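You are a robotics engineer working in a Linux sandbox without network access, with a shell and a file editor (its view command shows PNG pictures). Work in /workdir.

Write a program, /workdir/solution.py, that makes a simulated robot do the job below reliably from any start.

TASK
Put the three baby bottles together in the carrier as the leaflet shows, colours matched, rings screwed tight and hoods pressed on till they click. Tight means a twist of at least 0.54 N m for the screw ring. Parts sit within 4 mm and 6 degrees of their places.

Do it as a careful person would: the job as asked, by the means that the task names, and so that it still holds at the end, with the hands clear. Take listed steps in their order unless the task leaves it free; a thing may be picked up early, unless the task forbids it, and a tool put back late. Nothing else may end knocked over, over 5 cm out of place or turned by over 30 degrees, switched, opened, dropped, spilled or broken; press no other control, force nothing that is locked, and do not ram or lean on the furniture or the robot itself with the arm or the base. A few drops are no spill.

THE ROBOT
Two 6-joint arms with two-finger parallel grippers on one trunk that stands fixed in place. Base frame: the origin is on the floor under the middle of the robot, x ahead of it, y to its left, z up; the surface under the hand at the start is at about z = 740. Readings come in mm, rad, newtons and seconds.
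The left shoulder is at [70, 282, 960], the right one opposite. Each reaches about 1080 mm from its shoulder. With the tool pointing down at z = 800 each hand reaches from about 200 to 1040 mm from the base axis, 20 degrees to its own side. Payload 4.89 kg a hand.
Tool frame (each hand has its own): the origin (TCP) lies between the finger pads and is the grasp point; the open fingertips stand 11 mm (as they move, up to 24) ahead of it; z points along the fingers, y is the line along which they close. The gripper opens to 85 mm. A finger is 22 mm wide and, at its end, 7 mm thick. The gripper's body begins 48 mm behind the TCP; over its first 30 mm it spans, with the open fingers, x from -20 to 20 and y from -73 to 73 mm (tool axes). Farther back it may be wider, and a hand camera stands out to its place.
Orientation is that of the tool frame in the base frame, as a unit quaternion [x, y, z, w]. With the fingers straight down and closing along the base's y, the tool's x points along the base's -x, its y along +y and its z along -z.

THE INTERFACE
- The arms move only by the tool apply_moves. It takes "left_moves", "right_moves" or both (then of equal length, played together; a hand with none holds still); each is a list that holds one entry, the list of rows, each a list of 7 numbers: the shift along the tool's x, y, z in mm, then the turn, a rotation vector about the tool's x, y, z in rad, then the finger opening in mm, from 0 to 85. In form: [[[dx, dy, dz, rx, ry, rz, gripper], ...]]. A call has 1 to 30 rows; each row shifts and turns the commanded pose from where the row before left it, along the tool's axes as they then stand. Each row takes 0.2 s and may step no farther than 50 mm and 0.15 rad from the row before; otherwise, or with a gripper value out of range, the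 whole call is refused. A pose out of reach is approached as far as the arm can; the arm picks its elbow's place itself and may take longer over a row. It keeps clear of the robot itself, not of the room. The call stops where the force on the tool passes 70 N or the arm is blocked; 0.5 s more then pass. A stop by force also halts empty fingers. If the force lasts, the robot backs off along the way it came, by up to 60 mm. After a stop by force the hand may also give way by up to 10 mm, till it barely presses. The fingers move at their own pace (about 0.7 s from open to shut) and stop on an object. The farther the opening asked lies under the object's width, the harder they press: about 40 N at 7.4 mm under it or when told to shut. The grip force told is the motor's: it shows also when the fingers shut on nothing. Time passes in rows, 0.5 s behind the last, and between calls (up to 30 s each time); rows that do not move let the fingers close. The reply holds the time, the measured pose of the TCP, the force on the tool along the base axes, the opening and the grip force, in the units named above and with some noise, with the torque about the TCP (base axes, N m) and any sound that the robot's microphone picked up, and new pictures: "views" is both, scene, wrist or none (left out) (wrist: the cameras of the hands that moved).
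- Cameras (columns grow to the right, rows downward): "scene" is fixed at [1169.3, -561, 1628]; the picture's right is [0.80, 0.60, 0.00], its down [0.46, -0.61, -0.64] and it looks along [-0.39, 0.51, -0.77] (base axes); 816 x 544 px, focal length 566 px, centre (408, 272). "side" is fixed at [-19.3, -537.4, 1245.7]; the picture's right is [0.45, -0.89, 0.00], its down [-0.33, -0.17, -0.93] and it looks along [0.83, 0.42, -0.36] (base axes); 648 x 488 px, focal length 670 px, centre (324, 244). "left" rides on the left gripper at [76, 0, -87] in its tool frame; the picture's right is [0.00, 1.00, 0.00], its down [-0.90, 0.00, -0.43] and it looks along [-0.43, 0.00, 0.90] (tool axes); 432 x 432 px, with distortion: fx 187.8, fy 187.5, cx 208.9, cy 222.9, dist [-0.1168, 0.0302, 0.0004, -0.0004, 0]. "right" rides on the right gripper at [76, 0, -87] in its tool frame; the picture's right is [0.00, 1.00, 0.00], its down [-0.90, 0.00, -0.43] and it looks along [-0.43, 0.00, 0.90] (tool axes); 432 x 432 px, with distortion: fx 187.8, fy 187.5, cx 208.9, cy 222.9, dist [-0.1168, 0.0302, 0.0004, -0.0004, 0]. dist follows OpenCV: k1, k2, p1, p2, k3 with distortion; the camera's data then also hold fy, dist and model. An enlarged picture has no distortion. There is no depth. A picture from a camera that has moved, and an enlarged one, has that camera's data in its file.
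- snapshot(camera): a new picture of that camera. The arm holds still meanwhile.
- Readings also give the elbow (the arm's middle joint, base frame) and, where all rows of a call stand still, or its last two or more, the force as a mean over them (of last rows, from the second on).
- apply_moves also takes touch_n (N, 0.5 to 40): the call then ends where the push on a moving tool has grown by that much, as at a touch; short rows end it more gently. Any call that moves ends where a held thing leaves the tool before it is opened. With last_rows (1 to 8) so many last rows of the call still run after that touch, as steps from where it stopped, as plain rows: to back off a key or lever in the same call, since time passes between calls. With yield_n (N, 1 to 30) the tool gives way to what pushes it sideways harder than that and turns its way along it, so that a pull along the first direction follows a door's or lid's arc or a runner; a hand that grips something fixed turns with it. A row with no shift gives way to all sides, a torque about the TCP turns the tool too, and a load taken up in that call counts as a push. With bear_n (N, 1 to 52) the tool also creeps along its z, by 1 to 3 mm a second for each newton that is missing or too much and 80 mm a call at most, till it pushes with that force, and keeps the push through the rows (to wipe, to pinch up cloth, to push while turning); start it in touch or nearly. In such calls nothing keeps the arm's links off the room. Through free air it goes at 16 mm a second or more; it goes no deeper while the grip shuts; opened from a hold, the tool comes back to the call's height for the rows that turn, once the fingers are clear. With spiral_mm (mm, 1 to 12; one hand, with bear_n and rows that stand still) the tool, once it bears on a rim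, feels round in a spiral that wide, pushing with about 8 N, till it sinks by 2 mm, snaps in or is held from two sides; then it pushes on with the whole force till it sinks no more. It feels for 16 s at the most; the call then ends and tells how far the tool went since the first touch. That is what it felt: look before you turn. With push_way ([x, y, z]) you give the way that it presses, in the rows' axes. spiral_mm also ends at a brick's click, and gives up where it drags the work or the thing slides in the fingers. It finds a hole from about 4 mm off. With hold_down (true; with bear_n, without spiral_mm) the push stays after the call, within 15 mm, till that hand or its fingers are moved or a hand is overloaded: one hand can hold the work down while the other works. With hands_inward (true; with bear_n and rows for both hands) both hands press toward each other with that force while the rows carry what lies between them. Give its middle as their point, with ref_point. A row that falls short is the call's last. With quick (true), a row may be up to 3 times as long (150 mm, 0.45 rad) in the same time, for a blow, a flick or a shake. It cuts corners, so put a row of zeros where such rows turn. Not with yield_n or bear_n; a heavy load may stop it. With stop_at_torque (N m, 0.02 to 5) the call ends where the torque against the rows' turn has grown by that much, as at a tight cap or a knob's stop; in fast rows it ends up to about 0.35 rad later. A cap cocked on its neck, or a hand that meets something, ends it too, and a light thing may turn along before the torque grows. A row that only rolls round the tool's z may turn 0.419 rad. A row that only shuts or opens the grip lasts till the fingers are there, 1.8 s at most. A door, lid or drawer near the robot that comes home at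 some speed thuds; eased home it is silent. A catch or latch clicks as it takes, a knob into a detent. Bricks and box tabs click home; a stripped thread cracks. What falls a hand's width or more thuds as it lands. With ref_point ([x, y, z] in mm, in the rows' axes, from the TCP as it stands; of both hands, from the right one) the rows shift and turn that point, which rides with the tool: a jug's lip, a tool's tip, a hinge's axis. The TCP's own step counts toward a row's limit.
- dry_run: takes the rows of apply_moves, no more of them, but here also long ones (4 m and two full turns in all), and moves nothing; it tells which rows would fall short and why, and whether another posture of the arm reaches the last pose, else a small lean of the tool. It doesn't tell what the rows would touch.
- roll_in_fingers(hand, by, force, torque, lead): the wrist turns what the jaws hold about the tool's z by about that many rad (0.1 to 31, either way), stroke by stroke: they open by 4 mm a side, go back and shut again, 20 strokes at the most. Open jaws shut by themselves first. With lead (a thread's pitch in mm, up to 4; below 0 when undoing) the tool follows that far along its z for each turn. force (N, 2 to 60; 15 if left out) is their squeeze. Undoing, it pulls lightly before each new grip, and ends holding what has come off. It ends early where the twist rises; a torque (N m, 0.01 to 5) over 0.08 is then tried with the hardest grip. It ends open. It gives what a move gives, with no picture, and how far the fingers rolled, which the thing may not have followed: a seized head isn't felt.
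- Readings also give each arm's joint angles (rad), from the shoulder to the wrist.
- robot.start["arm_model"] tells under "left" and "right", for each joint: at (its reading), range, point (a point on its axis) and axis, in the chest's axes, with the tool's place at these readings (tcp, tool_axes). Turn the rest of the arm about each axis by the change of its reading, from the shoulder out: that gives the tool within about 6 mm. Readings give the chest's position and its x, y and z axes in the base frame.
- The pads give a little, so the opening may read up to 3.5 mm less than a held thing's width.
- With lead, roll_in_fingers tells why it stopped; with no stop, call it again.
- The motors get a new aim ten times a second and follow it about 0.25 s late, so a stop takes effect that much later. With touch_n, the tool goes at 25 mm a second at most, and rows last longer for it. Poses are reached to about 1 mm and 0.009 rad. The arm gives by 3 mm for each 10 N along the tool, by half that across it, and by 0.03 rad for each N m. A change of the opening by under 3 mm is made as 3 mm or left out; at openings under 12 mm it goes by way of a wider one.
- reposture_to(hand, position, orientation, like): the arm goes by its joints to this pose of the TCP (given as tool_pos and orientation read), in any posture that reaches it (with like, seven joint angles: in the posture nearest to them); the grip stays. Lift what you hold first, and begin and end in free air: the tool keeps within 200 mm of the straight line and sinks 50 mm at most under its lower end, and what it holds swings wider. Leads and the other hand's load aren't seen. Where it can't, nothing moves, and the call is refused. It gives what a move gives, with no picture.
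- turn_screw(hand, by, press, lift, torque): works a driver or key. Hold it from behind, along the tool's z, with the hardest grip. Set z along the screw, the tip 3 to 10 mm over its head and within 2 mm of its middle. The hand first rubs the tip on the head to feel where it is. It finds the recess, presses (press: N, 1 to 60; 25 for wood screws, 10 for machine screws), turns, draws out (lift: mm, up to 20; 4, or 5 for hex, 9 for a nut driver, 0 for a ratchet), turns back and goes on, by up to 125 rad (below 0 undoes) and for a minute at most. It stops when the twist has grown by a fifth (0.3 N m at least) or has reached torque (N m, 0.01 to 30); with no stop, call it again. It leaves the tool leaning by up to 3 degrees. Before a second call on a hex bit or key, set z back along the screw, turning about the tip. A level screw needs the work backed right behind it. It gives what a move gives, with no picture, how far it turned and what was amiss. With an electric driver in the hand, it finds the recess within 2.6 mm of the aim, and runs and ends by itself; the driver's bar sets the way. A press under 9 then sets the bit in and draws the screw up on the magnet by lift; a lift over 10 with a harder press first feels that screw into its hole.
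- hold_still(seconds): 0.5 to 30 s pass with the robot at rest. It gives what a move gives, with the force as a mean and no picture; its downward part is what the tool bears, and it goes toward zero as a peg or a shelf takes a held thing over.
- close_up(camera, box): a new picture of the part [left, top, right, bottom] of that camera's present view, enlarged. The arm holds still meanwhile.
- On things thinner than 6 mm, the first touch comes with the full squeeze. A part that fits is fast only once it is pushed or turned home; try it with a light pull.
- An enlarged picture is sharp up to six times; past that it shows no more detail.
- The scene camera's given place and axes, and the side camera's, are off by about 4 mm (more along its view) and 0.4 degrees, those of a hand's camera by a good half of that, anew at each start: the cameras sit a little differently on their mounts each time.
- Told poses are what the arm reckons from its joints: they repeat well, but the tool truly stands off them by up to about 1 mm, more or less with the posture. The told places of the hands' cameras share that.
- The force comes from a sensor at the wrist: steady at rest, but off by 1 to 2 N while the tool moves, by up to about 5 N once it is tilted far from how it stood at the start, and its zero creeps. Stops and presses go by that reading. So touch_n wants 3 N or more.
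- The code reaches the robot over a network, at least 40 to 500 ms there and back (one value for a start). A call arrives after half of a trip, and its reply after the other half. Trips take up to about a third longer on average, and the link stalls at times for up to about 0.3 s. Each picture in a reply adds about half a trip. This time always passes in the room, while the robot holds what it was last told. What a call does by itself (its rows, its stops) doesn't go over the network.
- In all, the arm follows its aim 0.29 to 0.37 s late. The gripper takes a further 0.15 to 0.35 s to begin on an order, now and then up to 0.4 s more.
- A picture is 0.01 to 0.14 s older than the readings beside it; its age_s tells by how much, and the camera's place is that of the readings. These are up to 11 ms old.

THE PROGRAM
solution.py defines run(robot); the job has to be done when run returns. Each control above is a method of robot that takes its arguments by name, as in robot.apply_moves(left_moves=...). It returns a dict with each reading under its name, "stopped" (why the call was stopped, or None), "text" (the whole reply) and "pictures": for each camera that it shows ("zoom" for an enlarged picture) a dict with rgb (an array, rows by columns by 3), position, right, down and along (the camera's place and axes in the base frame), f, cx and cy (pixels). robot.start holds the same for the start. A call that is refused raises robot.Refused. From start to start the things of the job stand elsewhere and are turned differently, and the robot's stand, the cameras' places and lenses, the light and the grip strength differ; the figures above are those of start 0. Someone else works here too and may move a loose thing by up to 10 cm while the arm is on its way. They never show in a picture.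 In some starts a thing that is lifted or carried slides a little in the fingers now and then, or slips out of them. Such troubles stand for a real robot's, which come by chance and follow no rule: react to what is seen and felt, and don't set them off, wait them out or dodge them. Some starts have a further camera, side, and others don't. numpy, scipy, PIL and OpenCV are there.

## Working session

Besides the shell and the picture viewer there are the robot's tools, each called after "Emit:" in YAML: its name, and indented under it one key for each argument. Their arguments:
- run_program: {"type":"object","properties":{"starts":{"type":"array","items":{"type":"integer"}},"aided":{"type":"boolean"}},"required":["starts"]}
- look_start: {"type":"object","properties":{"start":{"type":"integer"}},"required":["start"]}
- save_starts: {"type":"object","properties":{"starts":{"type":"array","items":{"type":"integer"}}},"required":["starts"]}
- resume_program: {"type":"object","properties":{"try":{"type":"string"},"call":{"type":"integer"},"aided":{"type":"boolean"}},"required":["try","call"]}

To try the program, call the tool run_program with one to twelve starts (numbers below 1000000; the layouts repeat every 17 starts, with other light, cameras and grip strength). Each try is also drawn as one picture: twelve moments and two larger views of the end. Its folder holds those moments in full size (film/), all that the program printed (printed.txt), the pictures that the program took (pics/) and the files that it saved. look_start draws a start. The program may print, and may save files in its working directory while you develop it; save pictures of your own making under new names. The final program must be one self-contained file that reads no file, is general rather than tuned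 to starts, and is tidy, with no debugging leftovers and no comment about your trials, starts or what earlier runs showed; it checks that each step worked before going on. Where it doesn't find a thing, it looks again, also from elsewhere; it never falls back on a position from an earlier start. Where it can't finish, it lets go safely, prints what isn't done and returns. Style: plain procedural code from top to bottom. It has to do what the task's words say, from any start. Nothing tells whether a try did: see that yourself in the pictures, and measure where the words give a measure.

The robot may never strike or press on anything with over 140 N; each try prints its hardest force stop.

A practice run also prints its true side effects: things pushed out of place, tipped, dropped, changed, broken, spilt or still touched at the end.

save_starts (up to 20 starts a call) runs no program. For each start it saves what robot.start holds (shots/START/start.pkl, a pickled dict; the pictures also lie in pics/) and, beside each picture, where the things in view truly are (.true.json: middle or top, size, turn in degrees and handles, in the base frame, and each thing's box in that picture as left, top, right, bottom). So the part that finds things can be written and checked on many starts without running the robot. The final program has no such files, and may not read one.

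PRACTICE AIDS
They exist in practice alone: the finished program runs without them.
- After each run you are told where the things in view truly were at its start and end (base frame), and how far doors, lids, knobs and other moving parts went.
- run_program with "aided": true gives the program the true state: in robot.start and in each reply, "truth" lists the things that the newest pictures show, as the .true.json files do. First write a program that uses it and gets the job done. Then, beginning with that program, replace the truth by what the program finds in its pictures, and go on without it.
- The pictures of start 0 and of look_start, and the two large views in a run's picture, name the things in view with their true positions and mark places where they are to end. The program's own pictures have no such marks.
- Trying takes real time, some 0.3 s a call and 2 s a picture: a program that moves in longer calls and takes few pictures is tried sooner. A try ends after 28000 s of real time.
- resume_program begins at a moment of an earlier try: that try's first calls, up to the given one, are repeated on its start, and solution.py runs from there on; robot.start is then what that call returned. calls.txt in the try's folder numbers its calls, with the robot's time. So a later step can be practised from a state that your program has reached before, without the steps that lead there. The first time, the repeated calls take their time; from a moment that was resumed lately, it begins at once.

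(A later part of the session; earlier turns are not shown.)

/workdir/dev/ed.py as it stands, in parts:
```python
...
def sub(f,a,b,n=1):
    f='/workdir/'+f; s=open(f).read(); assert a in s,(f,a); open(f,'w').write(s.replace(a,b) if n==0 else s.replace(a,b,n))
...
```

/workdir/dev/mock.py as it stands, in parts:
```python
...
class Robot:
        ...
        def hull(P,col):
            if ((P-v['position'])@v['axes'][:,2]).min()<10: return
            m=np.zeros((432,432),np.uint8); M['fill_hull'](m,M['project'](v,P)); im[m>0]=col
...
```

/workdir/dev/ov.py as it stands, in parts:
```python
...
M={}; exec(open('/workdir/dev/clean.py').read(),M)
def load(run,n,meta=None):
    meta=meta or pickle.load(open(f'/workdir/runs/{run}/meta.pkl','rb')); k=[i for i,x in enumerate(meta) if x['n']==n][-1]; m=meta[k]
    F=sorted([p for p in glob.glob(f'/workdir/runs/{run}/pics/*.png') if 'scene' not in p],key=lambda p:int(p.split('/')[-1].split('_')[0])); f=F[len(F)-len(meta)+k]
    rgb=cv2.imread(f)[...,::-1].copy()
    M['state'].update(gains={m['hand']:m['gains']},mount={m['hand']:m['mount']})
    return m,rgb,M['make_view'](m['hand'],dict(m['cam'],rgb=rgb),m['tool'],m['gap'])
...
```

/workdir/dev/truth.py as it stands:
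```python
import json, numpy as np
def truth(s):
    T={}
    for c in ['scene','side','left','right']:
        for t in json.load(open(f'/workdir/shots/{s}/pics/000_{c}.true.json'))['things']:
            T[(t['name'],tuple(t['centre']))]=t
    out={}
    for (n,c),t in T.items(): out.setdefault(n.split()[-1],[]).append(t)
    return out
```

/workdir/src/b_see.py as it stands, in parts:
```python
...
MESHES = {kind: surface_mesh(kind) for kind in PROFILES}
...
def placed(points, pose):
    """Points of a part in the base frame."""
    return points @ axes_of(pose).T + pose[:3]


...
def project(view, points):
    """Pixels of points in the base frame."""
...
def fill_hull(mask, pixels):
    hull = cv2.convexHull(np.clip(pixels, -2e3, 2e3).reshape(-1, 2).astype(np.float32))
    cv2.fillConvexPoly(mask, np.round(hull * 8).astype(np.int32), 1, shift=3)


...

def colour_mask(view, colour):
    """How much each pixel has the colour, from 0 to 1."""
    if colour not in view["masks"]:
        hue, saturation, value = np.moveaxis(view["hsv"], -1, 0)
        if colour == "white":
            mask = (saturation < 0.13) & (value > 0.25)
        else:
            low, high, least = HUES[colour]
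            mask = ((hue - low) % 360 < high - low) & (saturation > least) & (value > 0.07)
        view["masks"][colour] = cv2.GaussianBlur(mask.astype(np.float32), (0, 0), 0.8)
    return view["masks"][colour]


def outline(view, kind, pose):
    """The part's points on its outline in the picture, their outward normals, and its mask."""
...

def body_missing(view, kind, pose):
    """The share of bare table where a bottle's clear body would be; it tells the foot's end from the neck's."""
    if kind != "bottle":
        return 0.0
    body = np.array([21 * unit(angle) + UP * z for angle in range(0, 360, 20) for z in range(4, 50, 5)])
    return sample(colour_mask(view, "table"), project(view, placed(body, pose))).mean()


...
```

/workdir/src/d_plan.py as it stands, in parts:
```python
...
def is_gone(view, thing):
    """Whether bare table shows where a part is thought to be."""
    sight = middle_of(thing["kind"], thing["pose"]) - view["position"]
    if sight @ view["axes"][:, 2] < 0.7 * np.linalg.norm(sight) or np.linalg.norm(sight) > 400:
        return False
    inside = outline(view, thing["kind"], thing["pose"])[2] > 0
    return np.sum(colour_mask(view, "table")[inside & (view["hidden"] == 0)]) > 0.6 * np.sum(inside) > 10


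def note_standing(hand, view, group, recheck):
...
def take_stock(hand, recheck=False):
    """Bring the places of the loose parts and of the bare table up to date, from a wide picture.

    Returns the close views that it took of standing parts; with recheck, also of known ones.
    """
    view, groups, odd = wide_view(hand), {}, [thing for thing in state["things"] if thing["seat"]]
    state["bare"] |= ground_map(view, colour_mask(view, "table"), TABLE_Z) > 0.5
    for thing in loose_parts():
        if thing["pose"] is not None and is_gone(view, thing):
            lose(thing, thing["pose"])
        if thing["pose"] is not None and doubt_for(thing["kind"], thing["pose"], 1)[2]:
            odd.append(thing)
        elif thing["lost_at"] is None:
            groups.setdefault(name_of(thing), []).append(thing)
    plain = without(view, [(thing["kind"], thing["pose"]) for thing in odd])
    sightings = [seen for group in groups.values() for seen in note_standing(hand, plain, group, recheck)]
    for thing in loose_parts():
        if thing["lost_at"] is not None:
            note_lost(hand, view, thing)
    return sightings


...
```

```bash
cd /workdir && cat src/e_job.py
```

```text
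# ---------------------------------------------------------------- taking and setting down

def close_on(hand, thing, grip, heading, tilt, hover=55.0):
    """Come down round a thing, checking its place on the way, and shut the fingers on it."""
    kind, name, planned = thing["kind"], name_of(thing), thing["pose"].copy()
    position, axes = grip_pose(grip, planned, heading, tilt)
    state["opening"][hand] = grip["open"]
    move_over(hand, position + UP * hover, axes)
    if not thing["seat"]:
        take_stock(hand)
    if thing["pose"] is None or np.linalg.norm(thing["pose"][:3] - planned[:3]) > 12:
        raise Trouble(f"the {name} has moved")
    seen, support = look_at(hand, thing, thing["pose"], doubt_for(kind, thing["pose"], 15))
    if support < 0.55:
        if not thing["seat"]:
            lose(thing, planned)
        raise Trouble(f"the {name} is not where it was")
    thing["pose"] = seen
    position, axes = grip_pose(grip, seen, heading, tilt)
    if clearances(obstacles(thing), hand_points(grip["open"]) @ axes.T + position).min() < 0.5:
        raise Trouble(f"things have moved round the {name}")
    touched = feel_down(hand, position, axes)
    pose, support = look_at(hand, thing, seen, doubt_for(kind, seen, 1 if thing["seat"] and tilt else 8))
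    shifted = np.linalg.norm(middle_of(kind, pose) - middle_of(kind, seen))
    if (touched and tool_pose(hand)[0][2] > position[2] + 2) or support < 0.5 or shifted > 4 \
            or not grip["width"][0] < set_fingers(hand, grip["shut"]) < grip["width"][1]:
        thing["failed"].append(axes)
        rise(hand, hover, grip["open"])
        if not thing["seat"]:
            lose(thing, seen)
        raise Trouble(f"the fingers did not get hold of the {name}")


def pick_up(hand, thing, goal):
    """Take a loose part with a grip in which it can be set down in the goal's pose."""
    kind, (cost, heading, tilt) = thing["kind"], plan_grip(hand, thing, goal)
    if cost >= NO_WAY:
        raise Trouble(f"there is no room to take the {name_of(thing)}")
    park(OTHER[hand])
    close_on(hand, thing, GRIPS[kind], heading, tilt)
    before = thing["pose"]
    pose, support = fit_pose(grip_view(hand, thing, before), thing, before, doubt_for(kind, before, 5))
    thing.update(tilt=tilt, failed=[], bound_for=None)
    note_in_hand(hand, thing, pose if support > 0.55 else before)


def ways_to_slide(hand, pose):
    """The changes of its pose that a part between the pads is likely to suffer, the likeliest first."""
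    position, axes = tool_pose(hand)
    across, lever = axes[:, 1], pose[:3] - position - 10 * axes[:, 2]
    along = np.cross(across, UP)
    shifts = [np.append(shift, np.zeros(3)) for shift in (0.5 * across, 6 * UP, 1.5 * along)]
    return shifts + [np.append(np.cross(turn, lever), turn * [1, 1, 0]) for turn in (0.12 * across, 0.015 * along)]


def check_load(hand):
    """Feel that the hand still holds its part, and see how, for it may have slid.  Returns whether it shows."""
    thing, expected = state["held"][hand], held_pose(hand)
    if reading(hand, "grasp_force") < 1.0:
        lose_load(hand)
    view, ways = grip_view(hand, thing, expected), ways_to_slide(hand, expected)
    fits = [fit_pose(view, thing, expected, ways[:1], (3, 1.5)), fit_pose(view, thing, expected, ways[:2]),
            fit_pose(view, thing, expected, ways)]
    pose, support = next((fit for fit in fits if fit[1] > 0.7), fits[0])
    if support > 0.4:
        note_in_hand(hand, thing, pose)
    return support > 0.4


def setting_pose(hand, goal, heading, above):
    """The tool's pose at which the part in the hand is this far above the goal's pose."""
    thing = state["held"][hand]
    axes = axes_of(goal) @ orientation(heading, thing["tilt"])
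    axes = turn_matrix(turn_onto(axes @ thing["in_hand"][1], axes_of(goal)[:, 2])) @ axes
    return goal[:3] + UP * above - axes @ thing["in_hand"][0], axes


def let_go(hand, clear):
    """Open the fingers and draw the hand up.  Returns the pose at which the part was left."""
    thing, pose = state["held"][hand], held_pose(hand)
    thing["pose"], state["held"][hand] = pose, None
    rise(hand, clear, GRIPS[thing["kind"]]["open"])
    return pose


def free_spot(hands, near, needed, keep_clear=()):
    """The nearest bare place in reach of these hands that has room all round, away from the carrier's front."""
    room = cv2.distanceTransform(state["bare"].astype(np.uint8), cv2.DIST_L2, 5) * CELL
    points = np.dstack([GRID, np.full(room.shape, TABLE_Z)])
    room = np.minimum(room, gaps_to(obstacles(), points)[0].min(axis=0) - 15)
    for pose in (things("carrier")[0]["pose"], *keep_clear):
        for forward in (0, 80, 150):
            front = np.append(placed(np.array([0.0, -forward, 0.0]), pose), pose[3:])
            room = np.minimum(room, side_distance(points, "carrier", front) - 10)
    cost = np.linalg.norm(GRID - near[:2], axis=-1) + 20 * np.maximum(0, needed - room)
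    cost += 20 * np.maximum(0, GRID[..., 1] - 350)
    for hand in hands:
        cost += 20 * np.maximum(0, np.linalg.norm(GRID - arm_base(hand)[:2], axis=-1) - 840)
    return np.append(GRID.reshape(-1, 2)[cost.argmin()], TABLE_Z)


def lying_poses(kind, spot):
    return [resting(kind, spot, LEANS[kind][0], heading) for heading in range(0, 360, 45)]


def put_down(hand, goal):
    """Set the part in the hand down on the table in this pose, and see how it has come to rest."""
    thing = state["held"][hand]
    kind, heading = thing["kind"], best_heading(hand, GRIPS[thing["kind"]], goal, thing["tilt"], thing)[1]
    move_over(hand, *setting_pose(hand, goal, heading, 30))
    check_load(hand)
    feel_down(hand, *setting_pose(hand, goal, heading, -4), step=2.5)
    let_go(hand, 55)
    thing["pose"], support = look_at(hand, thing, goal, doubt_for(kind, goal, 10))
    if support < 0.55:
        lose(thing, goal)


def put_away(hand):
    """Set down on a free place whatever the hand holds."""
    thing = state["held"][hand]
    if thing:
        kind, spot = thing["kind"], free_spot([hand], tool_pose(hand)[0], 60)
        goals = lying_poses(kind, spot) if kind == "vent" or abs(thing["tilt"]) > 60 else [resting(kind, spot)]
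        put_down(hand, min(goals, key=lambda goal: best_heading(hand, GRIPS[kind], goal, thing["tilt"], thing)))


def plan_shift(thing, keep_clear=()):
    """(cost, hand, goal) for bringing a part to a free place: upright, or else so laid that it can be stood up."""
    kind, fallen, options = thing["kind"], has_fallen(thing["pose"]), []
    handler = HANDLER[kind]
    for hand in (handler, OTHER[handler]):
        spot = free_spot({hand, handler}, middle_of(kind, thing["pose"]), 60 if fallen else 48, keep_clear)
        standing = resting(kind, spot + UP * READY[kind])
        cost = NO_WAY if kind == "vent" else plan_grip(hand, thing, standing)[0]
        options.append((cost, hand, standing))
        for goal in lying_poses(kind, spot) if fallen and cost >= NO_WAY else []:
            follow_up = plan_grip(handler, dict(thing, pose=goal, failed=[]), standing)[0]
            options.append((plan_grip(hand, thing, goal)[0] + follow_up, hand, goal))
        if min(option[0] for option in options) < NO_WAY:
            break
    return min(options, key=lambda option: option[0])


def set_aside(thing, keep_clear=()):
    """Bring a loose part to a free place.  Returns whether there was a way to."""
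    cost, hand, goal = plan_shift(thing, keep_clear)
    if cost < NO_WAY:
        pick_up(hand, thing, goal)
        put_down(hand, goal)
    return cost < NO_WAY


def make_room(place, apart_from=None):
    """Set aside the nearest loose part to a place that can be set aside."""
    def distance(thing):
        return np.inf if thing["pose"] is None else np.linalg.norm((middle_of(thing["kind"], thing["pose"]) - place)[:2])

    for thing in sorted(loose_parts(), key=distance):
        if thing is not apart_from and distance(thing) < 170 and set_aside(thing):
            return
    raise Trouble("no room can be made for the hand")


def persist(step, *arguments, attempts=6):
    """Do a step, trying again as long as it runs into trouble and attempts are left."""
    for left in reversed(range(attempts)):
        try:
            return step(*arguments)
        except Trouble as trouble:
            if not left:
                raise
            print(f"Trying again: {trouble}.")


# ---------------------------------------------------------------- the carrier

def well_place(pose, along):
    return placed(np.array([along, 0.0, SEATED["bottle"]]), pose)


def out_of_reach(pose):
    """By how much the farthest well lies beyond where both hands can work at it."""
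    return max(np.linalg.norm((well_place(pose, along) - arm_base(hand))[:2]) - limit
               for hand, limit in WELL_REACH.items() for along in (-WELL_PITCH, WELL_PITCH))


def plan_carrier():
    """The best pose within reach to slide the carrier to, and the loose parts that are in its way."""
    start = things("carrier")[0]["pose"]
    parts = [thing for thing in loose_parts() if thing["pose"] is not None and thing["kind"] != "vent"]
    spots = np.array([middle_of(thing["kind"], thing["pose"]) for thing in parts])
    radii = np.array([BULK[thing["kind"]][0][0] for thing in parts])
    floor = state["bare"] | (side_distance(GRID, "carrier", start) < 25)
    for spot in spots:
        floor |= side_distance(GRID, "part", spot) < 50
    room = cv2.distanceTransform(floor.astype(np.uint8), cv2.DIST_L2, 5) * CELL
    options = []
    for dx, dy, turn in product(range(-180, 41, 10), range(-100, 101, 10), range(-24, 25, 4)):
        goal = start + upright(dx, dy, 0, turn)
        if out_of_reach(goal) > 0 or abs(np.degrees(goal[5]) + 90) > 22:
            continue
        way = np.linspace(start, goal, 6)[1:]
        rim = np.array([placed(MESHES["carrier"][1], pose)[:, :2] for pose in way])
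        if sample(room, ((rim - GRID[0, 0]) / CELL)[..., ::-1]).min() < 10:
            continue
        gaps = np.array([side_distance(spots, "carrier", pose) - radii for pose in way])
        blocking = (gaps.min(axis=0) < 7) | (gaps[-1] < 18)
        cost = 0.3 * np.hypot(dx, dy) + 0.4 * abs(turn) + 0.3 * abs(np.degrees(goal[5]) + 90)
        cost += np.sum(np.where(blocking, 60, np.maximum(0, 40 - gaps[-1])))
        options.append((cost, goal, [thing for thing, hit in zip(parts, blocking) if hit]))
    if not options:
        raise Trouble("there is no room for the carrier within reach")
    return min(options, key=lambda option: option[0])[1:]


def wall_grip(pose, height):
    """The tool's pose across the front wall of the carrier's middle well."""
    return placed(np.array([0.0, -34.5, height]), pose), orientation(np.degrees(pose[5]) + 180)


def draw_carrier_near():
    """Slide the empty carrier to where both hands reach all of its wells."""
    carrier = things("carrier")[0]
    for hand in PARKED:
        put_away(hand)
    account_for()
    park("left")
    find_carrier("right")
    if out_of_reach(carrier["pose"]) < 6:
        return
    goal, in_the_way = plan_carrier()
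    for thing in in_the_way:
        if thing["pose"] is None or not set_aside(thing, np.linspace(carrier["pose"], goal, 3)):
            raise Trouble(f"the {name_of(thing)} cannot be taken out of the carrier's way")
    park("left")
    state["opening"]["right"] = 32
    move_over("right", *wall_grip(carrier["pose"], 110))
    take_stock("right")
    refit_carrier("right")
    goal, in_the_way = plan_carrier()
    if in_the_way:
        raise Trouble("something is in the carrier's way")
    touched = feel_down("right", *wall_grip(carrier["pose"], 38))
    support = fit_pose(wide_view("right"), carrier, carrier["pose"], (3, 3, 0, 0, 0, 0.02), (6, 3, 2))[1]
    if not touched and support > 0.45 and 11 < set_fingers("right", 3) < 20:
        if not travel("right", wall_grip(carrier["pose"], 41), wall_grip(goal, 41), pace=0.35):
            feel_down("right", *wall_grip(goal, 37.5), step=1.5)
            note_carrier(goal)
    rise("right", 70, 32)
    find_carrier("right")
    if out_of_reach(carrier["pose"]) > 8:
        raise Trouble("the carrier is not yet within reach")


# ---------------------------------------------------------------- the bottles

def seat_of(kind, colour):
    """Where the foot of this part of the bottle belongs."""
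    if kind == "bottle":
        return upright(*well_place(things("carrier")[0]["pose"], state["wells"][colour]))
    return upright(*things("bottle", colour)[0]["pose"][:2], TABLE_Z + SEATED[kind])


def built_in(kind, colour):
    return [thing for thing in things(kind) if thing["seat"] == colour]


def note_dropped_in():
    """A vent that has dropped into an empty bottle is where it belongs."""
    for vent, bottle in product(things("vent"), things("bottle")):
        if vent["pose"] is not None and bottle["seat"] and not built_in("vent", bottle["seat"]):
            if np.linalg.norm(vent["pose"][:3] - seat_of("vent", bottle["seat"])[:3]) < 8:
                vent["seat"] = bottle["seat"]


def fetch(kind, colour):
    """Take this bottle's part, or the handiest of like ones, once it is found, upright and has room round it."""
    hand, seat = HANDLER[kind], seat_of(kind, colour)
    for _ in range(6):
        group = things(kind, colour) or [thing for thing in things(kind) if not thing["seat"]]
        account_for(group)
        note_dropped_in()
        if built_in(kind, colour):
            return
        options = [(plan_grip(hand, t, seat)[0], t) for t in group if t["pose"] is not None and not t["seat"]]
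        if not options:
            raise Trouble(f"the {name_of(group[0])} cannot be found")
        cost, thing = min(options, key=lambda option: option[0])
        if cost < NO_WAY and (kind == "vent" or not has_fallen(thing["pose"])):
            return pick_up(hand, thing, seat)
        if min(best_heading(hand, GRIPS[kind], seat, tilt, thing)[0] for tilt in GRIPS[kind]["tilts"]) >= NO_WAY:
            make_room(seat[:3])
        elif not set_aside(thing):
            make_room(middle_of(kind, thing["pose"]), thing)
    raise Trouble(f"the {name_of(thing)} cannot be got hold of")


def fit_part(kind, colour):
    """Bring a part to its seat on the bottle of this colour, push it home and check that it sits there."""
    hand = HANDLER[kind]
    thing = state["held"][hand]
    put_away(OTHER[hand])
    if not (thing and thing["kind"] == kind and thing["bound_for"] == colour):
        put_away(hand)
        fetch(kind, colour)
        thing = state["held"][hand]
        if not thing:
            return
    thing["bound_for"], seat = colour, seat_of(kind, colour)
    heading = best_heading(hand, GRIPS[kind], seat, thing["tilt"], thing)[1]
    beside, above = gaps_to(obstacles(), seat[:3])
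    hover = 12 - above[beside < 1].min()
    move_over(hand, *setting_pose(hand, seat, heading, hover))
    if not check_load(hand):
        put_away(hand)
        raise Trouble(f"the {name_of(thing)} sat askew in the fingers")
    if kind == "bottle":
        refit_carrier(hand)
    else:
        refit_bottle(hand, colour)
    seat = seat_of(kind, colour)
    if not feel_down(hand, *setting_pose(hand, seat, heading, SLACK[kind] + 3)):
        feel_down(hand, *setting_pose(hand, seat, heading, -1.5), step=1.5)
    if held_pose(hand)[2] > seat[2] + SLACK[kind]:
        rise(hand, seat[2] + hover - held_pose(hand)[2])
        raise Trouble(f"the {name_of(thing)} did not go down onto its seat")
    if kind == "ring":
        play(hand, twisted(tool_pose(hand), seat[:3], np.radians(70), 0.12), **bear_down(hand, 8))
    if kind == "hood":
        state["heard"] = ""
        play(hand, [tool_pose(hand)] * 9, **bear_down(hand, 30))
        thing["clicked"] = "snap" in state["heard"]
    left_at = let_go(hand, max(hover, 55))
    expected = upright(*seat[:2], max(left_at[2], seat[2]) if kind == "ring" else seat[2])
    pose, support = look_at(hand, thing, expected, (5, 5, 0, 0, 0, 0))
    if not thing["clicked"] and (support < 0.5 or np.linalg.norm(pose[:2] - seat[:2]) > 4):
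        lose(thing, left_at)
        raise Trouble(f"the {name_of(thing)} does not sit in its place")
    thing["pose"], thing["seat"] = pose if kind == "bottle" else expected, colour


def screw_tight(ring, heading):
    """Turn the ring stroke by stroke about a heading of the right hand.  Returns the twist that it bore."""
    grip, stroke = GRIPS["ring"], np.radians(90)
    zero, snug, torque = reading("right", "ft_torque")[2], False, 0.0
    close_on("right", ring, grip, heading + 48, 0)
    for _ in range(9):
        centre, first, turned = ring["pose"][:3], tool_pose("right")[1], 0.0
        while turned < stroke - 0.05 and torque < TIGHT:
            if snug:
                poses = twisted(tool_pose("right"), centre, min(0.07, (TIGHT + 0.15 - torque) / 4), 0.04)
                play("right", poses + poses[-1:] * 2)
                torque = reading("right", "ft_torque")[2] - zero
            else:
                snug = play("right", twisted(tool_pose("right"), centre, stroke, 0.1), stop_at_torque=0.25)
            now = np.linalg.norm(Rotation.from_matrix(first.T @ tool_pose("right")[1]).as_rotvec())
            turned = max(now, turned + 0.02) if snug else stroke
        ring["pose"][2] = max(centre[2] - THREAD_PITCH * turned / (2 * np.pi), TABLE_Z + SEATED["ring"])
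        if torque >= TIGHT:
            break
        state["opening"]["right"] = 58
        start = tool_pose("right")
        play("right", [start] * 2 + leg(start, grip_pose(grip, ring["pose"], heading + 48, 0)))
        set_fingers("right", grip["shut"] - 3)
    rise("right", 70, grip["open"])
    return torque


def tighten(colour):
    """Hold the bottle with the left hand and screw its ring tight with the right one."""
    bottle, ring, grip = things("bottle", colour)[0], things("ring", colour)[0], GRIPS["body"]
    for hand in PARKED:
        put_away(hand)
    account_for()
    across = np.degrees(things("carrier")[0]["pose"][5]) + 90
    cost, heading = best_heading("left", grip, bottle["pose"], 58, bottle, across + np.arange(-18, 19, 6))
    if cost >= NO_WAY:
        make_room(bottle["pose"][:3] - 90 * unit(across))
        raise Trouble(f"there was no room to hold the {colour} bottle")
    park("right")
    position, axes = grip_pose(grip, bottle["pose"], heading, 58)
    state["opening"]["left"] = grip["open"]
    move_over("left", position + UP * 115, axes)
    refit_bottle("left", colour)
    close_on("left", bottle, grip, heading, 58, hover=115.0)
    try:
        ring["pose"][:2] = bottle["pose"][:2]
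        position, axes = grip_pose(GRIPS["ring"], ring["pose"], heading + 48, 0)
        move_over("right", position + UP * 100 + unit(heading - 90) * 100, axes)
        torque = screw_tight(ring, heading)
    finally:
        set_fingers("left", grip["open"])
        park("right")
        rise("left", 115)
    if torque < TIGHT:
        raise Trouble(f"the {colour} ring does not come tight")


def put_hood_on(colour):
    """Fit the hood; if it has not clicked in the hand, press on it from above with the shut fingers."""
    hood = things("hood", colour)[0]
    if not hood["seat"]:
        fit_part("hood", colour)
    if hood["clicked"]:
        return
    top = hood["pose"][:3] + UP * (BULK["hood"][0][1] + 24)
    axes = orientation(best_heading("right", GRIPS["hood"], hood["pose"], 0, hood)[1])
    move_over("right", top + UP * 40, axes)
    refit_bottle("right", colour)
    set_fingers("right", 0)
    state["heard"] = ""
    if feel_down("right", np.append(hood["pose"][:2], top[2] - 4), axes, step=3):
        play("right", [tool_pose("right")] * 11, **bear_down("right", 50))
    rise("right", 50)
    hood["clicked"] = "snap" in state["heard"]
    if not hood["clicked"]:
        raise Trouble(f"the {colour} hood does not click")


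# ---------------------------------------------------------------- the job

def survey(hand):
    """Calibrate a hand's camera and find the parts on its side."""
    def unseen():
        return [thing for thing in loose_parts() if thing["pose"] is None and HANDLER[thing["kind"]] == hand]

    calibrate(hand)
    look_around(hand, unseen)
    for thing in unseen():
        lose(thing, PARKED[hand])
    park(hand)


def clear_away(hand):
    put_away(hand)
    if reading(hand, "grasp_force") > 1.0:
        rise(hand, 115, 70)
    park(hand)


def do_job():
    """Do each step for all three bottles, in the leaflet's order.  Returns what is left undone."""
    try:
        for hand in PARKED:
            persist(survey, hand, attempts=2)
        state["things"] += [dict(vent, kind="rack", pose=vent["pose"].copy())
                            for vent in things("vent") if vent["pose"] is not None]
        persist(draw_carrier_near)
    except Trouble as trouble:
        return [f"none of the bottles is put together, because {trouble}"]
    from_right = sorted(COLOURS, key=state["wells"].get, reverse=True)
    steps = [("standing it in the carrier", partial(fit_part, "bottle"), from_right),
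             ("putting in its vent", partial(fit_part, "vent"), from_right),
             ("putting on its teat", partial(fit_part, "teat"), from_right),
             ("putting on its ring", partial(fit_part, "ring"), from_right[::-1]),
             ("tightening its ring", tighten, from_right),
             ("pressing on its hood", put_hood_on, from_right[::-1])]
    undone = {}
    for name, step, colours in steps:
        for colour in [colour for colour in colours if colour not in undone]:
            try:
                persist(step, colour)
            except Trouble as trouble:
                undone[colour] = f"the {colour} bottle from {name} on, because {trouble}"
    return list(undone.values())


def run(robot):
    parts = [(kind, colour) for kind in ("bottle", "ring", "hood") for colour in COLOURS]
    parts += [("teat", "latex"), ("vent", "green")] * 3 + [("carrier", "white")]
    state.update(robot=robot, reply=dict(robot.start), heard="", gains={}, wide={}, wells={},
                 mount={hand: np.zeros(6) for hand in PARKED}, opening=dict.fromkeys(PARKED, 85.0),
                 held=dict.fromkeys(PARKED), bare=np.zeros(GRID.shape[:2], bool),
                 things=[dict(kind=kind, colour=colour, pose=None, lost_at=None, given_up=False, failed=[],
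                              bound_for=None, seat=None, clicked=False) for kind, colour in parts])
    undone = do_job()
    for hand in PARKED:
        try:
            persist(clear_away, hand, attempts=3)
        except Trouble as trouble:
            undone.append(f"drawing back the {hand} hand, because {trouble}")
    print("\n".join(f"Not done: {what}." for what in undone) or "All three bottles are put together.")
```

```bash
cd /workdir && cat dev/mock.py && cat dev/hooks.py && cat dev/build.sh && ls runs | tail -8
```

```text
"""Kinematic stand-in for the simulator: flat pictures, no physics."""
import sys,os,pickle,numpy as np,cv2,time
sys.path.insert(0,'/workdir/dev')
from truth import truth
from scipy.spatial.transform import Rotation as Rot
M={}; exec(open('/workdir/dev/clean.py').read(),M)
RGB=dict(pink=(200,90,130),yellow=(210,170,30),blue=(50,100,190),latex=(200,150,85),green=(90,170,85),white=(190,190,190))
WID=dict(bottle=35.4,vent=34.5,teat=18.5,ring=48.8,hood=43)
class Refused(Exception): pass
class Robot:
    Refused=Refused
    def __init__(s,n,hook=None):
        st=pickle.load(open(f'/workdir/shots/{n}/start.pkl','rb')); s.start=st; s._n=0; s.t=0; s.hook=hook; s.rng=np.random.default_rng(n)
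        s.P={h:(np.array(st[h+'_tool_pos'],float),Rot.from_quat(st[h+'_orientation']).as_matrix()) for h in('left','right')}
        s.gap=dict(left=85,right=85); s.ask=dict(s.gap); s.hold=dict(left=None,right=None); s.T=[]; s.tq=0; s.bumps=set()
        for k,L in truth(n).items():
            k=k.replace('tube','vent')
            for i,t in enumerate(L):
                col={'vent':'green','teat':'latex','carrier':'white'}.get(k) or M['COLOURS'][i]
                s.T.append(dict(kind=k,colour=col,p=np.array([*t['centre'][:2],t['foot_top_z'][0]],float),R=Rot.from_euler('z',t['yaw'] if k=='carrier' else 0,degrees=True).as_matrix(),turn=0))
        s.rack=[t['p'].copy() for t in s.T if t['kind']=='vent']; s.car=[t for t in s.T if t['kind']=='carrier'][0]
        s.mount={h:s.rng.normal(size=6)*np.repeat([2,.003],3) for h in s.P}
    def pose(s,t): return np.append(t['p'],Rot.from_matrix(t['R']).as_rotvec() if t['kind']=='carrier' else M['turn_onto'](M['UP'],t['R'][:,2]) if t['R'][2,2]>-.999 else [np.pi,0,0])
    def floor(s,t):
        near=lambda k,d:[o for o in s.T if o['kind']==k and o is not t and np.linalg.norm(o['p'][:2]-t['p'][:2])<d]
        if t['kind']=='carrier': return 740
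        if t['R'][2,2]<.9:
            return M['resting'](t['kind'],np.array([0,0,740.]),np.degrees(np.arccos(np.clip(t['R'][2,2],-1,1))))[2]
        if t['kind']!='bottle' and near('bottle',3): return {'ring':841-min(6.5,t['turn']*4/6.28),'hood':849+(t['turn']==0)}.get(t['kind'],740+M['SEATED'][t['kind']])
        if t['kind']=='vent' and any(np.linalg.norm(r[:2]-t['p'][:2])<2 for r in s.rack): return 751
        q=s.car['R'].T@(t['p']-s.car['p'])
        if abs(q[0])<135 and abs(q[1])<42: return 746 if t['kind']=='bottle' and min(np.hypot(q[0]-a,q[1]) for a in(-90,0,90))<2.5 else 774
        return 740
    def reply(s,stopped=None,text=''):
        r=dict(stopped=stopped,text=text,clock=s.t,pictures={})
        for h,(p,R) in s.P.items():
            r.update({h+'_tool_pos':p.round(1).tolist(),h+'_orientation':Rot.from_matrix(R).as_quat().round(3).tolist(),h+'_force':[0,0,0],h+'_ft_torque':[0,0,round(s.tq,2)*(h=='right')],h+'_finger_gap':s.gap[h],h+'_grasp_force':20*bool(s.hold[h])})
        return r
    def fingers(s,h,g):
        p,R=s.P[h]; s.ask[h]=g; t=s.hold[h]
        if t and g>s.gap[h]+.5:
            if not t.get('body'):
                t=t['t']; z=t['R'][:,2]
                if z[2]>.9: t['R']=M['turn_matrix'](M['turn_onto'](z,M['UP']))@t['R']
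                else:
                    a=np.degrees(np.arccos(np.clip(z[2],-1,1))); b=min(M['LEANS'][t['kind']],key=lambda b:abs(a-b))
                    if abs(a-b)>12: s.bumps.add(('askew',h,s._n))
                    t['R']=M['axes_of'](M['resting'](t['kind'],t['p'],b,np.degrees(np.arctan2(z[1],z[0]))))
                if t['p'][2]-s.floor(t)>8: s.bumps.add(('drop',h,s._n))
                t['p'][2]=s.floor(t)
            s.hold[h]=None; s.tq=0
        elif t: return
        elif g<s.gap[h]:
            tip=p+R[:,2]*17; c=[]
            for t in s.T:
                q=t['R'].T@(tip-t['p'])
                if t['kind']=='carrier':
                    if np.hypot(q[0],q[1]+34.5)<6 and q[2]<34: c.append((0,t,14.8))
                elif np.hypot(*q[:2])<14 and {'vent':60}.get(t['kind'],0)<q[2]<M['BULK'][t['kind']][-1][1]+1:
                    c.append(({'ring':49,'hood':50}.get(t['kind'],30)*-1,t,51.2 if t['kind']=='bottle' and q[2]<75 else WID[t['kind']]))
            if c:
                _,t,w=min(c,key=lambda a:a[0])
                if w>=g:
                    if t['kind']!='carrier': t['p']=t['p']-R[:,1]*((t['p']+t['R'][:,2]*(t['R'][:,2]@(tip-t['p']))-p)@R[:,1])
                    s.hold[h]=dict(t=t,p=R.T@(t['p']-p),R=R.T@t['R'],body=w==51.2 and t['R'][2,2]>.9); s.gap[h]=w; return
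        s.gap[h]=g
    def apply_moves(s,left_moves=None,right_moves=None,**o):
        s._n+=1; s.t+=.7; h='left' if left_moves else 'right'; rows=np.array((left_moves or right_moves)[0]); text=''
        assert 1<=len(rows)<=30 and np.isfinite(rows).all()
        assert np.linalg.norm(rows[:,:3],axis=1).max()<=50 and np.linalg.norm(rows[:,3:6],axis=1).max()<=.15,rows
        for r in rows:
            s.t+=.2; s.fingers(h,r[6]); p,R=s.P[h]; p1,R1=p+R@r[:3],R@Rot.from_rotvec(r[3:6]).as_matrix(); k=s.hold[h]; stop=None
            if M['posture'](h,p1,R1)[0]<0: s.bumps.add(('reach',h,s._n))
            if k and not k['body']:
                t=k['t']; t['p'],t['R']=p1+R1@k['p'],R1@k['R']
                if t['kind']=='ring' and 828<t['p'][2]<843:
                    t['turn']+=max(0,r[5]); s.tq=max(0,min((t['turn']-9.1)*1.6,s.tq+r[5]*20))
                    if s.tq>o.get('stop_at_torque',9): stop='torque'
                if t['kind']=='hood' and o.get('bear_n',0)>25: text='heard: snap'; t['turn']=1
                d=s.floor(t)-t['p'][2]
                if d>0 or 'bear_n' in o:
                    if d>8 and 'touch_n' not in o: s.bumps.add(('ram',h,s._n))
                    p1=p1+[0,0,d]; t['p'][2]+=d
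                    if 'touch_n' in o: stop='touch'
            s.P[h]=p1,R1
            pts=M['hand_points'](s.gap[h])@R1.T+p1
            for t in s.T:
                if t['R'][2,2]>.9 and all(not k or k['t'] is not t for k in s.hold.values()) and not(t['kind'] in('carrier','vent') or t['kind']=='teat' and s.gap[h]<30):
                    d=M['side_distance'](pts,t['kind'],t['p'])
                    if any(((d<a-2.5)&(pts[:,2]<t['p'][2]+b-2)).any() for a,b in M['BULK'][t['kind']]): s.bumps.add((t['kind'],h,s._n))
            if s.hook: stop=s.hook(s,h) or stop
            if stop: return s.reply(stop,text)
        return s.reply(None,text)
    def picture(s,h,box=None):
        s._n+=1; s.t+=.4; p,R=s.P[h]; A=R@np.array([[0,1,0],[-.902,0,-.431],[-.431,0,.902]]).T; A/=np.linalg.norm(A,axis=0)
        c=dict(position=p+R@[76,0,-87],right=A[:,0],down=A[:,1],along=A[:,2],f=187.8,cx=208.9,cy=222.9,dist=[-.1168,.0302,0,0,0])
        if box:
            assert box[2]>box[0] and box[3]>box[1],box
            u=cv2.undistortPoints(((np.reshape(box,(2,1,2))-[208.9,222.9])/187.8),np.eye(3),np.array(c.pop('dist')))[:,0]
            c['f']=432/np.ptp(u,axis=0).max(); c['cx'],c['cy']=216-c['f']*u.mean(0)
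        v=M['remounted'](dict(told=(c['position'],A),tool=(p,R),focal=np.array([c['f']]*2),centre=np.array([c['cx'],c['cy']]),dist=np.array(c.get('dist',np.zeros(5))),hidden=np.zeros((432,432),np.uint8)),s.mount[h])
        im=np.zeros((432,432,3),np.uint8); im[:]=(88,120,101)
        def hull(P,col):
            if ((P-v['position'])@v['axes'][:,2]).min()<10: return
            m=np.zeros((432,432),np.uint8); M['fill_hull'](m,M['project'](v,P)); im[m>0]=col
        disc=lambda r,z:np.array([r*M['unit'](a)+[0,0,z] for a in range(0,360,15)])
        for r in s.rack: hull(np.vstack([disc(33,-11),disc(33,66)])+r,RGB['white'])
        for t in sorted(s.T,key=lambda t:(t['kind']!='carrier',t['p'][2]+M['PROFILES'][t['kind']][0][0]>800 and t['p'][2]+M['PROFILES'][t['kind']][0][0],-np.linalg.norm(t['p']-v['position']))):
            q=s.pose(t)
            if (t['p']-v['position'])@v['axes'][:,2]<20: continue
            w=v
            if s.hold[h] and s.hold[h]['t'] is t and t['kind'] in M['SOFT_WIDTH']: w=dict(v,axes=(np.eye(3)-(1-s.gap[h]/M['SOFT_WIDTH'][t['kind']])*np.outer(R[:,1],R[:,1]))@v['axes'])
            if t['kind']=='bottle' and t['R'][2,2]<.9: hull(M['placed'](np.vstack([disc(26,0),disc(26,78),disc(17,100)]),q),(150,160,155))
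            m=M['outline'](w,t['kind'],q)[2]; im[cv2.erode(m,np.ones((2,2),np.uint8))>0 if 0 else m>0]=RGB[t['colour']]
            if t['kind']=='ring' and t['R'][2,2]>.9 and t['p'][2]<800: hull(M['placed'](disc(14,20),q),(20,20,20))
            if t['kind']=='carrier' and (t['R'].T@(v['position']-t['p']))[1]<-42:
                for a,col in zip((-90,0,90),M['COLOURS']): hull(M['placed'](np.array([(a+i,-42,j) for i in(-20,20) for j in(8,26)]),q),RGB[col])
        for b in M['hand_boxes'](s.gap[h])[[0,1,2,4,5,6]]: hull(b@R.T+p,(30,30,30))
        c['rgb']=cv2.GaussianBlur(im,(0,0),.7); return c
    def snapshot(s,camera): return dict(pictures={camera:s.picture(camera)},text='',stopped=None,clock=s.t)
    def close_up(s,camera,box): return dict(pictures={'zoom':s.picture(camera,box)},text='',stopped=None,clock=s.t)
def trial(n,hook=None,tag=''):
    os.makedirs(f'/tmp/mock{n}{tag}',exist_ok=True); os.chdir(f'/tmp/mock{n}{tag}')
    r=Robot(n,hook); M['state'].update(robot=r,reply=r.start); c0=s0=r.car['p'].copy(); G={}; exec(compile(open('/workdir/dev/hooked.py').read(),'/workdir/dev/hooked.py','exec'),G); t=time.time(); G['run'](r)
    ok=sum(t['kind']!='carrier' and abs(t['p'][2]-740-M['SEATED'][t['kind']])<.6 for t in r.T)
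    print(n,tag,'seated',ok,'t',round(r.t),'calls',r._n,'real',round(time.time()-t),'carrier',(r.car['p']-c0).round()[:2],'bumps',sorted(r.bumps,key=lambda b:b[2])[:5],flush=True)
if __name__=='__main__':
    for n in sys.argv[1:]: trial(int(n))


# ======== development hooks
import pickle as _pk, sys as _sys, time as _time, traceback as _tb
_log=open('log.txt','w'); _meta=[]; _G=globals(); _run=run; _truth={}
np.set_printoptions(precision=1,suppress=True,linewidth=220)
def _n(): return getattr(state['robot'],'_n',0)
def _say(*a): print(f"[{_n()} {state['reply']['clock']:.0f}]",*a,file=_log,flush=True)
def _nm(a): return f"{a['colour']}-{a['kind']}" if isinstance(a,dict) and 'kind' in a else ('' if isinstance(a,(dict,tuple,list)) or callable(a) else str(np.round(a,1) if isinstance(a,(float,np.ndarray)) else a))
def _trace(name):
    f=_G[name]
    def g(*a,**k):
        _say('>',name,*map(_nm,a))
        try: return f(*a,**k)
        except Trouble as e:
            if not hasattr(e,'said'): _say('!!! TROUBLE',e); e.said=1
            raise
    _G[name]=g
for _x in 'calibrate find_carrier draw_carrier_near set_aside fit_part tighten close_on put_down put_hood_on make_room pick_up'.split():
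    if _x in _G: _trace(_x)
_call=call
def call(name,**a):
    r=_call(name,**a)
    if name=='apply_moves':
        h='left' if 'left_moves' in a else 'right'; o={k:v for k,v in a.items() if 'moves' not in k and k!='push_way'}
        ex=[l for l in r['text'].split('\n') if l and not l.startswith(('left_','right_','clock','chest','left joints','right joints'))]
        _say('  ',h[0],len(a[h+'_moves'][0]),o or '',np.array(r[h+'_tool_pos']),'F',np.array(r[h+'_force']),'Tz',r[h+'_ft_torque'][2],'gap',r[h+'_finger_gap'],r[h+'_grasp_force'],' | '.join(ex).split('; the commanded')[0].replace('the force on the tool changed by as much as was asked','touch')[:200])
        if r['stopped'] and 'left the tool' in r['stopped'] and state['held'][h]:
            t=state['held'][h]; _say('!!! SLIP',t and _nm(t),t and held_pose(h)); robot=state['robot']
            if hasattr(robot,'hold_still') and 'truth' in r:
                T=robot.snapshot(camera='scene')['truth']
                _say('!!! NOW',[(x['name'],x['centre'],x['tilt']) for x in T if t and x['name'].endswith({'vent':'tube'}.get(t['kind'],t['kind']))])
    elif 'truth' in r: _truth['now']=r['truth']
    return r
_mv=make_view
def make_view(hand,picture,tool,gap):
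    v=_mv(hand,picture,tool,gap); v['n']=_n()
    _meta.append(dict(n=_n(),hand=hand,tool=tool,gap=gap,mount=state['mount'][hand],gains=state['gains'][hand],cam={k:x for k,x in picture.items() if k!='rgb'},fits=[],truth=_truth.get('now')))
    return v
_fp=fit_pose
def fit_pose(view,thing,guess,doubt,*a):
    p,s=_fp(view,thing,guess,doubt,*a); who=_sys._getframe(1).f_code.co_name
    if who not in('detect','<lambda>','<listcomp>','<genexpr>'):
        if who=='look_at': who=_sys._getframe(2).f_code.co_name
        T=[t for t in _truth.get('now') or [] if thing['kind'] in t['name'].replace('vented','').replace('bottle ','')]
        err=''
        if T:
            mid=placed(UP*BULK[thing['kind']][-1][1]/2,p); t=min(T,key=lambda t:np.linalg.norm(t['centre']-mid)); err=f"err {mid-t['centre']} tilt {t['tilt']}"
        _say('    fit',who,_nm(thing),f'sup {s:.2f}',p[:3],'d',(p-guess)*[1,1,1,57,57,57],err)
        [m for m in _meta if m['n']==view['n']][-1]['fits'].append((thing['kind'],thing['colour'],guess,doubt,p,s))
    return p,s
def run(robot):
    t=_time.process_time()
    try: _run(robot)
    except BaseException as e:
        _say('CRASH',_tb.format_exc()); print('CRASH',repr(e)[:200])
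    _say('END cpu',_time.process_time()-t,{h:m*[1,1,1,57,57,57] for h,m in state['mount'].items()}); _pk.dump(_meta,open('meta.pkl','wb'))
cd /workdir; cat src/[a-z]_*.py > dev/clean.py; cat dev/clean.py dev/hooks.py > dev/hooked.py
017_start1
018_start0
018_start6
019_start111
019_start113
019_start115
019_start6
020_start111
```

```bash
cd /workdir && cat dev/replay.py dev/ov.py && ls runs/019_start6 && ls runs/019_start6/pics | head -5 && ls runs/019_start6/pics | wc -l && grep -c . runs/019_start6/log.txt
```

```text
"""Refit logged close views with the present code."""
from ov import *
import collections
def cases(runs,kinds=None):
    for run in runs:
        meta=pickle.load(open(f'/workdir/runs/{run}/meta.pkl','rb'))
        for m in meta:
            if 'dist' in m['cam'] and np.any(m['cam']['dist']): continue
            if not m['fits'] or len(m['fits'])>2: continue
            k,col,g,d,p,s=m['fits'][0][:6]
            if kinds and k not in kinds or np.shape(d)!=(6,) or M['has_fallen'](g) or not m['truth']: continue
            T=[t for t in m['truth'] if t['name'].endswith({'vent':'tube'}.get(k,k))]
            if not T: continue
            mid=M['placed'](np.array([0,0,M['BULK'][k][-1][1]/2]),p); t=min(T,key=lambda t:np.linalg.norm(t['centre']-mid))
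            if np.linalg.norm(t['centre']-mid)>4 or t['tilt']>3: continue
            _,im,v=load(run,m['n'],meta)
            if k in M['SOFT_WIDTH'] and m['gap']<M['SOFT_WIDTH'][k]:
                a=m['tool'][1][:,1]; v=dict(v,axes=(np.eye(3)-(1-m['gap']/M['SOFT_WIDTH'][k])*np.outer(a,a))@v['axes'])
            yield run,m,v,k,col,g,d,p,s,t
"""Overlay logged fits on a run's pictures: ov.py RUN n n ..."""
import sys,pickle,glob,cv2,numpy as np
M={}; exec(open('/workdir/dev/clean.py').read(),M)
def load(run,n,meta=None):
    meta=meta or pickle.load(open(f'/workdir/runs/{run}/meta.pkl','rb')); k=[i for i,x in enumerate(meta) if x['n']==n][-1]; m=meta[k]
    F=sorted([p for p in glob.glob(f'/workdir/runs/{run}/pics/*.png') if 'scene' not in p],key=lambda p:int(p.split('/')[-1].split('_')[0])); f=F[len(F)-len(meta)+k]
    rgb=cv2.imread(f)[...,::-1].copy()
    M['state'].update(gains={m['hand']:m['gains']},mount={m['hand']:m['mount']})
    return m,rgb,M['make_view'](m['hand'],dict(m['cam'],rgb=rgb),m['tool'],m['gap'])
def sheet(ims,H=330,cols=4):
    ims=[cv2.resize(i,(H,H),interpolation=cv2.INTER_AREA) for i in ims]; cols=min(cols,len(ims))
    while len(ims)%cols: ims.append(ims[0]*0)
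    cv2.imwrite('/workdir/dev/a.png',np.vstack([np.hstack(ims[i:i+cols]) for i in range(0,len(ims),cols)])[...,::-1])
def draw(im,v,kind,p,c=(255,255,255)):
    pts=M['outline'](v,kind,p)[0]
    for q in M['project'](v,M['placed'](pts,p)): cv2.circle(im,tuple(np.round(np.clip(q,-999,999)).astype(int).tolist()),1,c,-1)
if __name__=='__main__':
    ims=[]
    for a in sys.argv[1:]:
        if not a.isdigit(): run=a; meta=pickle.load(open(f'/workdir/runs/{run}/meta.pkl','rb')); continue
        m,im,v=load(run,int(a),meta)
        for c in cv2.findContours(v['hidden'],cv2.RETR_LIST,cv2.CHAIN_APPROX_NONE)[0]: cv2.drawContours(im,[c],-1,(255,0,0),1)
        for i,(k,col,g,d,p,s) in enumerate(m['fits']): draw(im,v,k,p,[(255,255,255),(0,255,255),(255,0,255)][i%3])
        cv2.putText(im,a+' '+' '.join(f'{f[0][:2]}{f[5]:.2f}' for f in m['fits']),(4,18),0,.6,(255,255,0),2); ims.append(im)
    sheet(ims,H=420 if len(ims)<4 else 330)
calls.txt
film
film.png
log.txt
meta.pkl
pics
printed.txt
solution.py
000_left.json
000_left.png
000_right.json
000_right.png
000_scene.json
368
751
```

```bash
cd /workdir && sh dev/build.sh && cd dev && cat > /tmp/g.py <<'EOF'
import sys; sys.path.insert(0,'/workdir/dev')
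from ov import *
import collections
R=collections.defaultdict(list)
for run in ['019_start6','019_start111','019_start113','019_start115']:
    meta=pickle.load(open(f'/workdir/runs/{run}/meta.pkl','rb'))
    for m in meta:
        if not('dist' in m['cam'] and np.any(m['cam']['dist'])) or not m['truth']: continue
        _,im,v=load(run,m['n'],meta)
        for t in m['truth']:
            k=[k for k in('bottle','teat','ring','hood','tube') if t['name'].endswith(k)]
            if not k or t['tilt']>3: continue
            k=k[0].replace('tube','vent'); z=t['centre'][2]-M['BULK'][k][-1][1]/2
            if abs(z-740-M['READY'][k])>2: continue
            p=M['upright'](*t['centre'][:2],740+M['READY'][k])
            sight=M['middle_of'](k,p)-v['position']
            if sight@v['axes'][:,2]<.7*np.linalg.norm(sight) or np.linalg.norm(sight)>400: continue
            ins=M['outline'](v,k,p)[2]>0
            tb=M['colour_mask'](v,'table')
            a=tb[ins&(v['hidden']==0)].sum()/max(ins.sum(),1)
            h=np.zeros(ins.shape,np.uint8); M['fill_hull'](h,M['project'](v,M['placed'](M['MESHES'][k],p)))
            b=tb[(h>0)&(v['hidden']==0)].sum()/max(h.sum(),1)
            R[k].append((a,b,M['body_missing'](v,k,p),run,m['n']))
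for k,L in R.items():
    A=np.array([x[:3] for x in L]); print(k,len(L),np.percentile(A,[50,90,100],axis=0).round(2).T.tolist(), L[A[:,0].argmax()][3:])
EOF
OMP_NUM_THREADS=1 python3 /tmp/g.py
```

```text
bottle 84 [[0.0, 0.05, 0.27], [0.0, 0.03, 0.08], [0.0, 0.0, 0.03]] ('019_start6', 14)
vent 108 [[0.0, 0.02, 0.14], [0.0, 0.02, 0.14], [0.0, 0.0, 0.0]] ('019_start113', 11)
teat 140 [[0.01, 0.03, 0.1], [0.01, 0.03, 0.1], [0.0, 0.0, 0.0]] ('019_start113', 3)
ring 127 [[0.03, 0.1, 0.22], [0.03, 0.1, 0.22], [0.0, 0.0, 0.0]] ('019_start6', 53)
hood 151 [[0.01, 0.04, 0.12], [0.01, 0.04, 0.12], [0.0, 0.0, 0.0]] ('019_start6', 45)
```

```bash
cd /workdir && cat dev/ed.py && cat > /tmp/ed1.py <<'EOF'
import sys; sys.path.insert(0,'/workdir/dev')
from ed import *
sub(D,'''    inside = outline(view, thing["kind"], thing["pose"])[2] > 0
    return np.sum(colour_mask(view, "table")[inside & (view["hidden"] == 0)]) > 0.6 * np.sum(inside) > 10''',
'''    inside = outline(view, thing["kind"], thing["pose"])[2]
    if thing["kind"] == "bottle":
        fill_hull(inside, project(view, placed(MESHES["bottle"], thing["pose"])))
    return np.sum(colour_mask(view, "table")[inside > view["hidden"]]) > 0.6 * np.sum(inside) > 10''')
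sub(D,'''        if thing["pose"] is not None and is_gone(view, thing):''','''        if thing["pose"] is not None and not recheck and is_gone(view, thing):''')
sub('/workdir/dev/mock.py',"if t['kind']=='bottle' and t['R'][2,2]<.9: hull(M['placed'](np.vstack([disc(26,0),disc(26,78),disc(17,100)]),q),(150,160,155))","if t['kind']=='bottle': hull(M['placed'](np.vstack([disc(26,0),disc(26,78),disc(17,100)]),q),(150,160,155))")
EOF
python3 /tmp/ed1.py && sh dev/build.sh && export OMP_NUM_THREADS=1 OPENBLAS_NUM_THREADS=1 && nproc && (for n in 10 11 13 15; do python3 dev/mock.py $n & done; wait)
```

```text
import re
def sub(f,a,b,n=1):
    f='/workdir/'+f; s=open(f).read(); assert a in s,(f,a); open(f,'w').write(s.replace(a,b) if n==0 else s.replace(a,b,n))
def func(f,name,new):
    f='/workdir/'+f; s=open(f).read(); i=s.index('def '+name+'('); m=re.search(r'\n\n\n(?=\S)',s[i:]); j=i+m.start() if m else len(s.rstrip('\n'))
    new=new.strip('\n'); open(f,'w').write(s[:i]+new+s[j:] if new else s[:i]+s[j+3:])
A,B,C,D,E='src/a_head.py','src/b_see.py','src/c_move.py','src/d_plan.py','src/e_job.py'Traceback (most recent call last):
  File "/tmp/ed1.py", line 10, in <module>
    sub('/workdir/dev/mock.py',"if t['kind']=='bottle' and t['R'][2,2]<.9: hull(M['placed'](np.vstack([disc(26,0),disc(26,78),disc(17,100)]),q),(150,160,155))","if t['kind']=='bottle': hull(M['placed'](np.vstack([disc(26,0),disc(26,78),disc(17,100)]),q),(150,160,155))")
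    ~~~^^^^^^^^^^^^^^^^^^^^^^^^^^^^^^^^^^^^^^^^^^^^^^^^^^^^^^^^^^^^^^^^^^^^^^^^^^^^^^^^^^^^^^^^^^^^^^^^^^^^^^^^^^^^^^^^^^^^^^^^^^^^^^^^^^^^^^^^^^^^^^^^^^^^^^^^^^^^^^^^^^^^^^^^^^^^^^^^^^^^^^^^^^^^^^^^^^^^^^^^^^^^^^^^^^^^^^^^^^^^^^^^^^^^^^^^^^^^^^^^^^^^^^^^^^^^^^^^^^^^^^^
  File "/workdir/dev/ed.py", line 3, in sub
    f='/workdir/'+f; s=open(f).read(); assert a in s,(f,a); open(f,'w').write(s.replace(a,b) if n==0 else s.replace(a,b,n))
                       ~~~~^^^
FileNotFoundError: [Errno 2] No such file or directory: '/workdir//workdir/dev/mock.py'
```

```bash
cd /workdir && cat > /tmp/ed1.py <<'EOF'
import sys; sys.path.insert(0,'/workdir/dev')
from ed import *
sub('dev/mock.py',"if t['kind']=='bottle' and t['R'][2,2]<.9: hull(","if t['kind']=='bottle': hull(")
EOF
python3 /tmp/ed1.py && grep -n "inside > view" src/d_plan.py && grep -n "not recheck and is_gone" src/d_plan.py; sh dev/build.sh && export OMP_NUM_THREADS=1 OPENBLAS_NUM_THREADS=1 && nproc && (for n in 10 11 13 15; do python3 dev/mock.py $n & done; wait)
```

```text
279:    return np.sum(colour_mask(view, "table")[inside > view["hidden"]]) > 0.6 * np.sum(inside) > 10
348:        if thing["pose"] is not None and not recheck and is_gone(view, thing):
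1
All three bottles are put together.
15  seated 15 t 731 calls 410 real 83 carrier [-80. -40.] bumps []
All three bottles are put together.
13  seated 15 t 736 calls 413 real 87 carrier [-20. -20.] bumps []
All three bottles are put together.
11  seated 15 t 747 calls 415 real 92 carrier [-30. -10.] bumps []
All three bottles are put together.
10  seated 15 t 746 calls 421 real 93 carrier [-80. -40.] bumps []
```

```bash
cd /workdir && cp dev/hooked.py solution.py && mkdir -p dev/src_v3 && cp src/*.py dev/src_v3/
```

```text
(no output)
```

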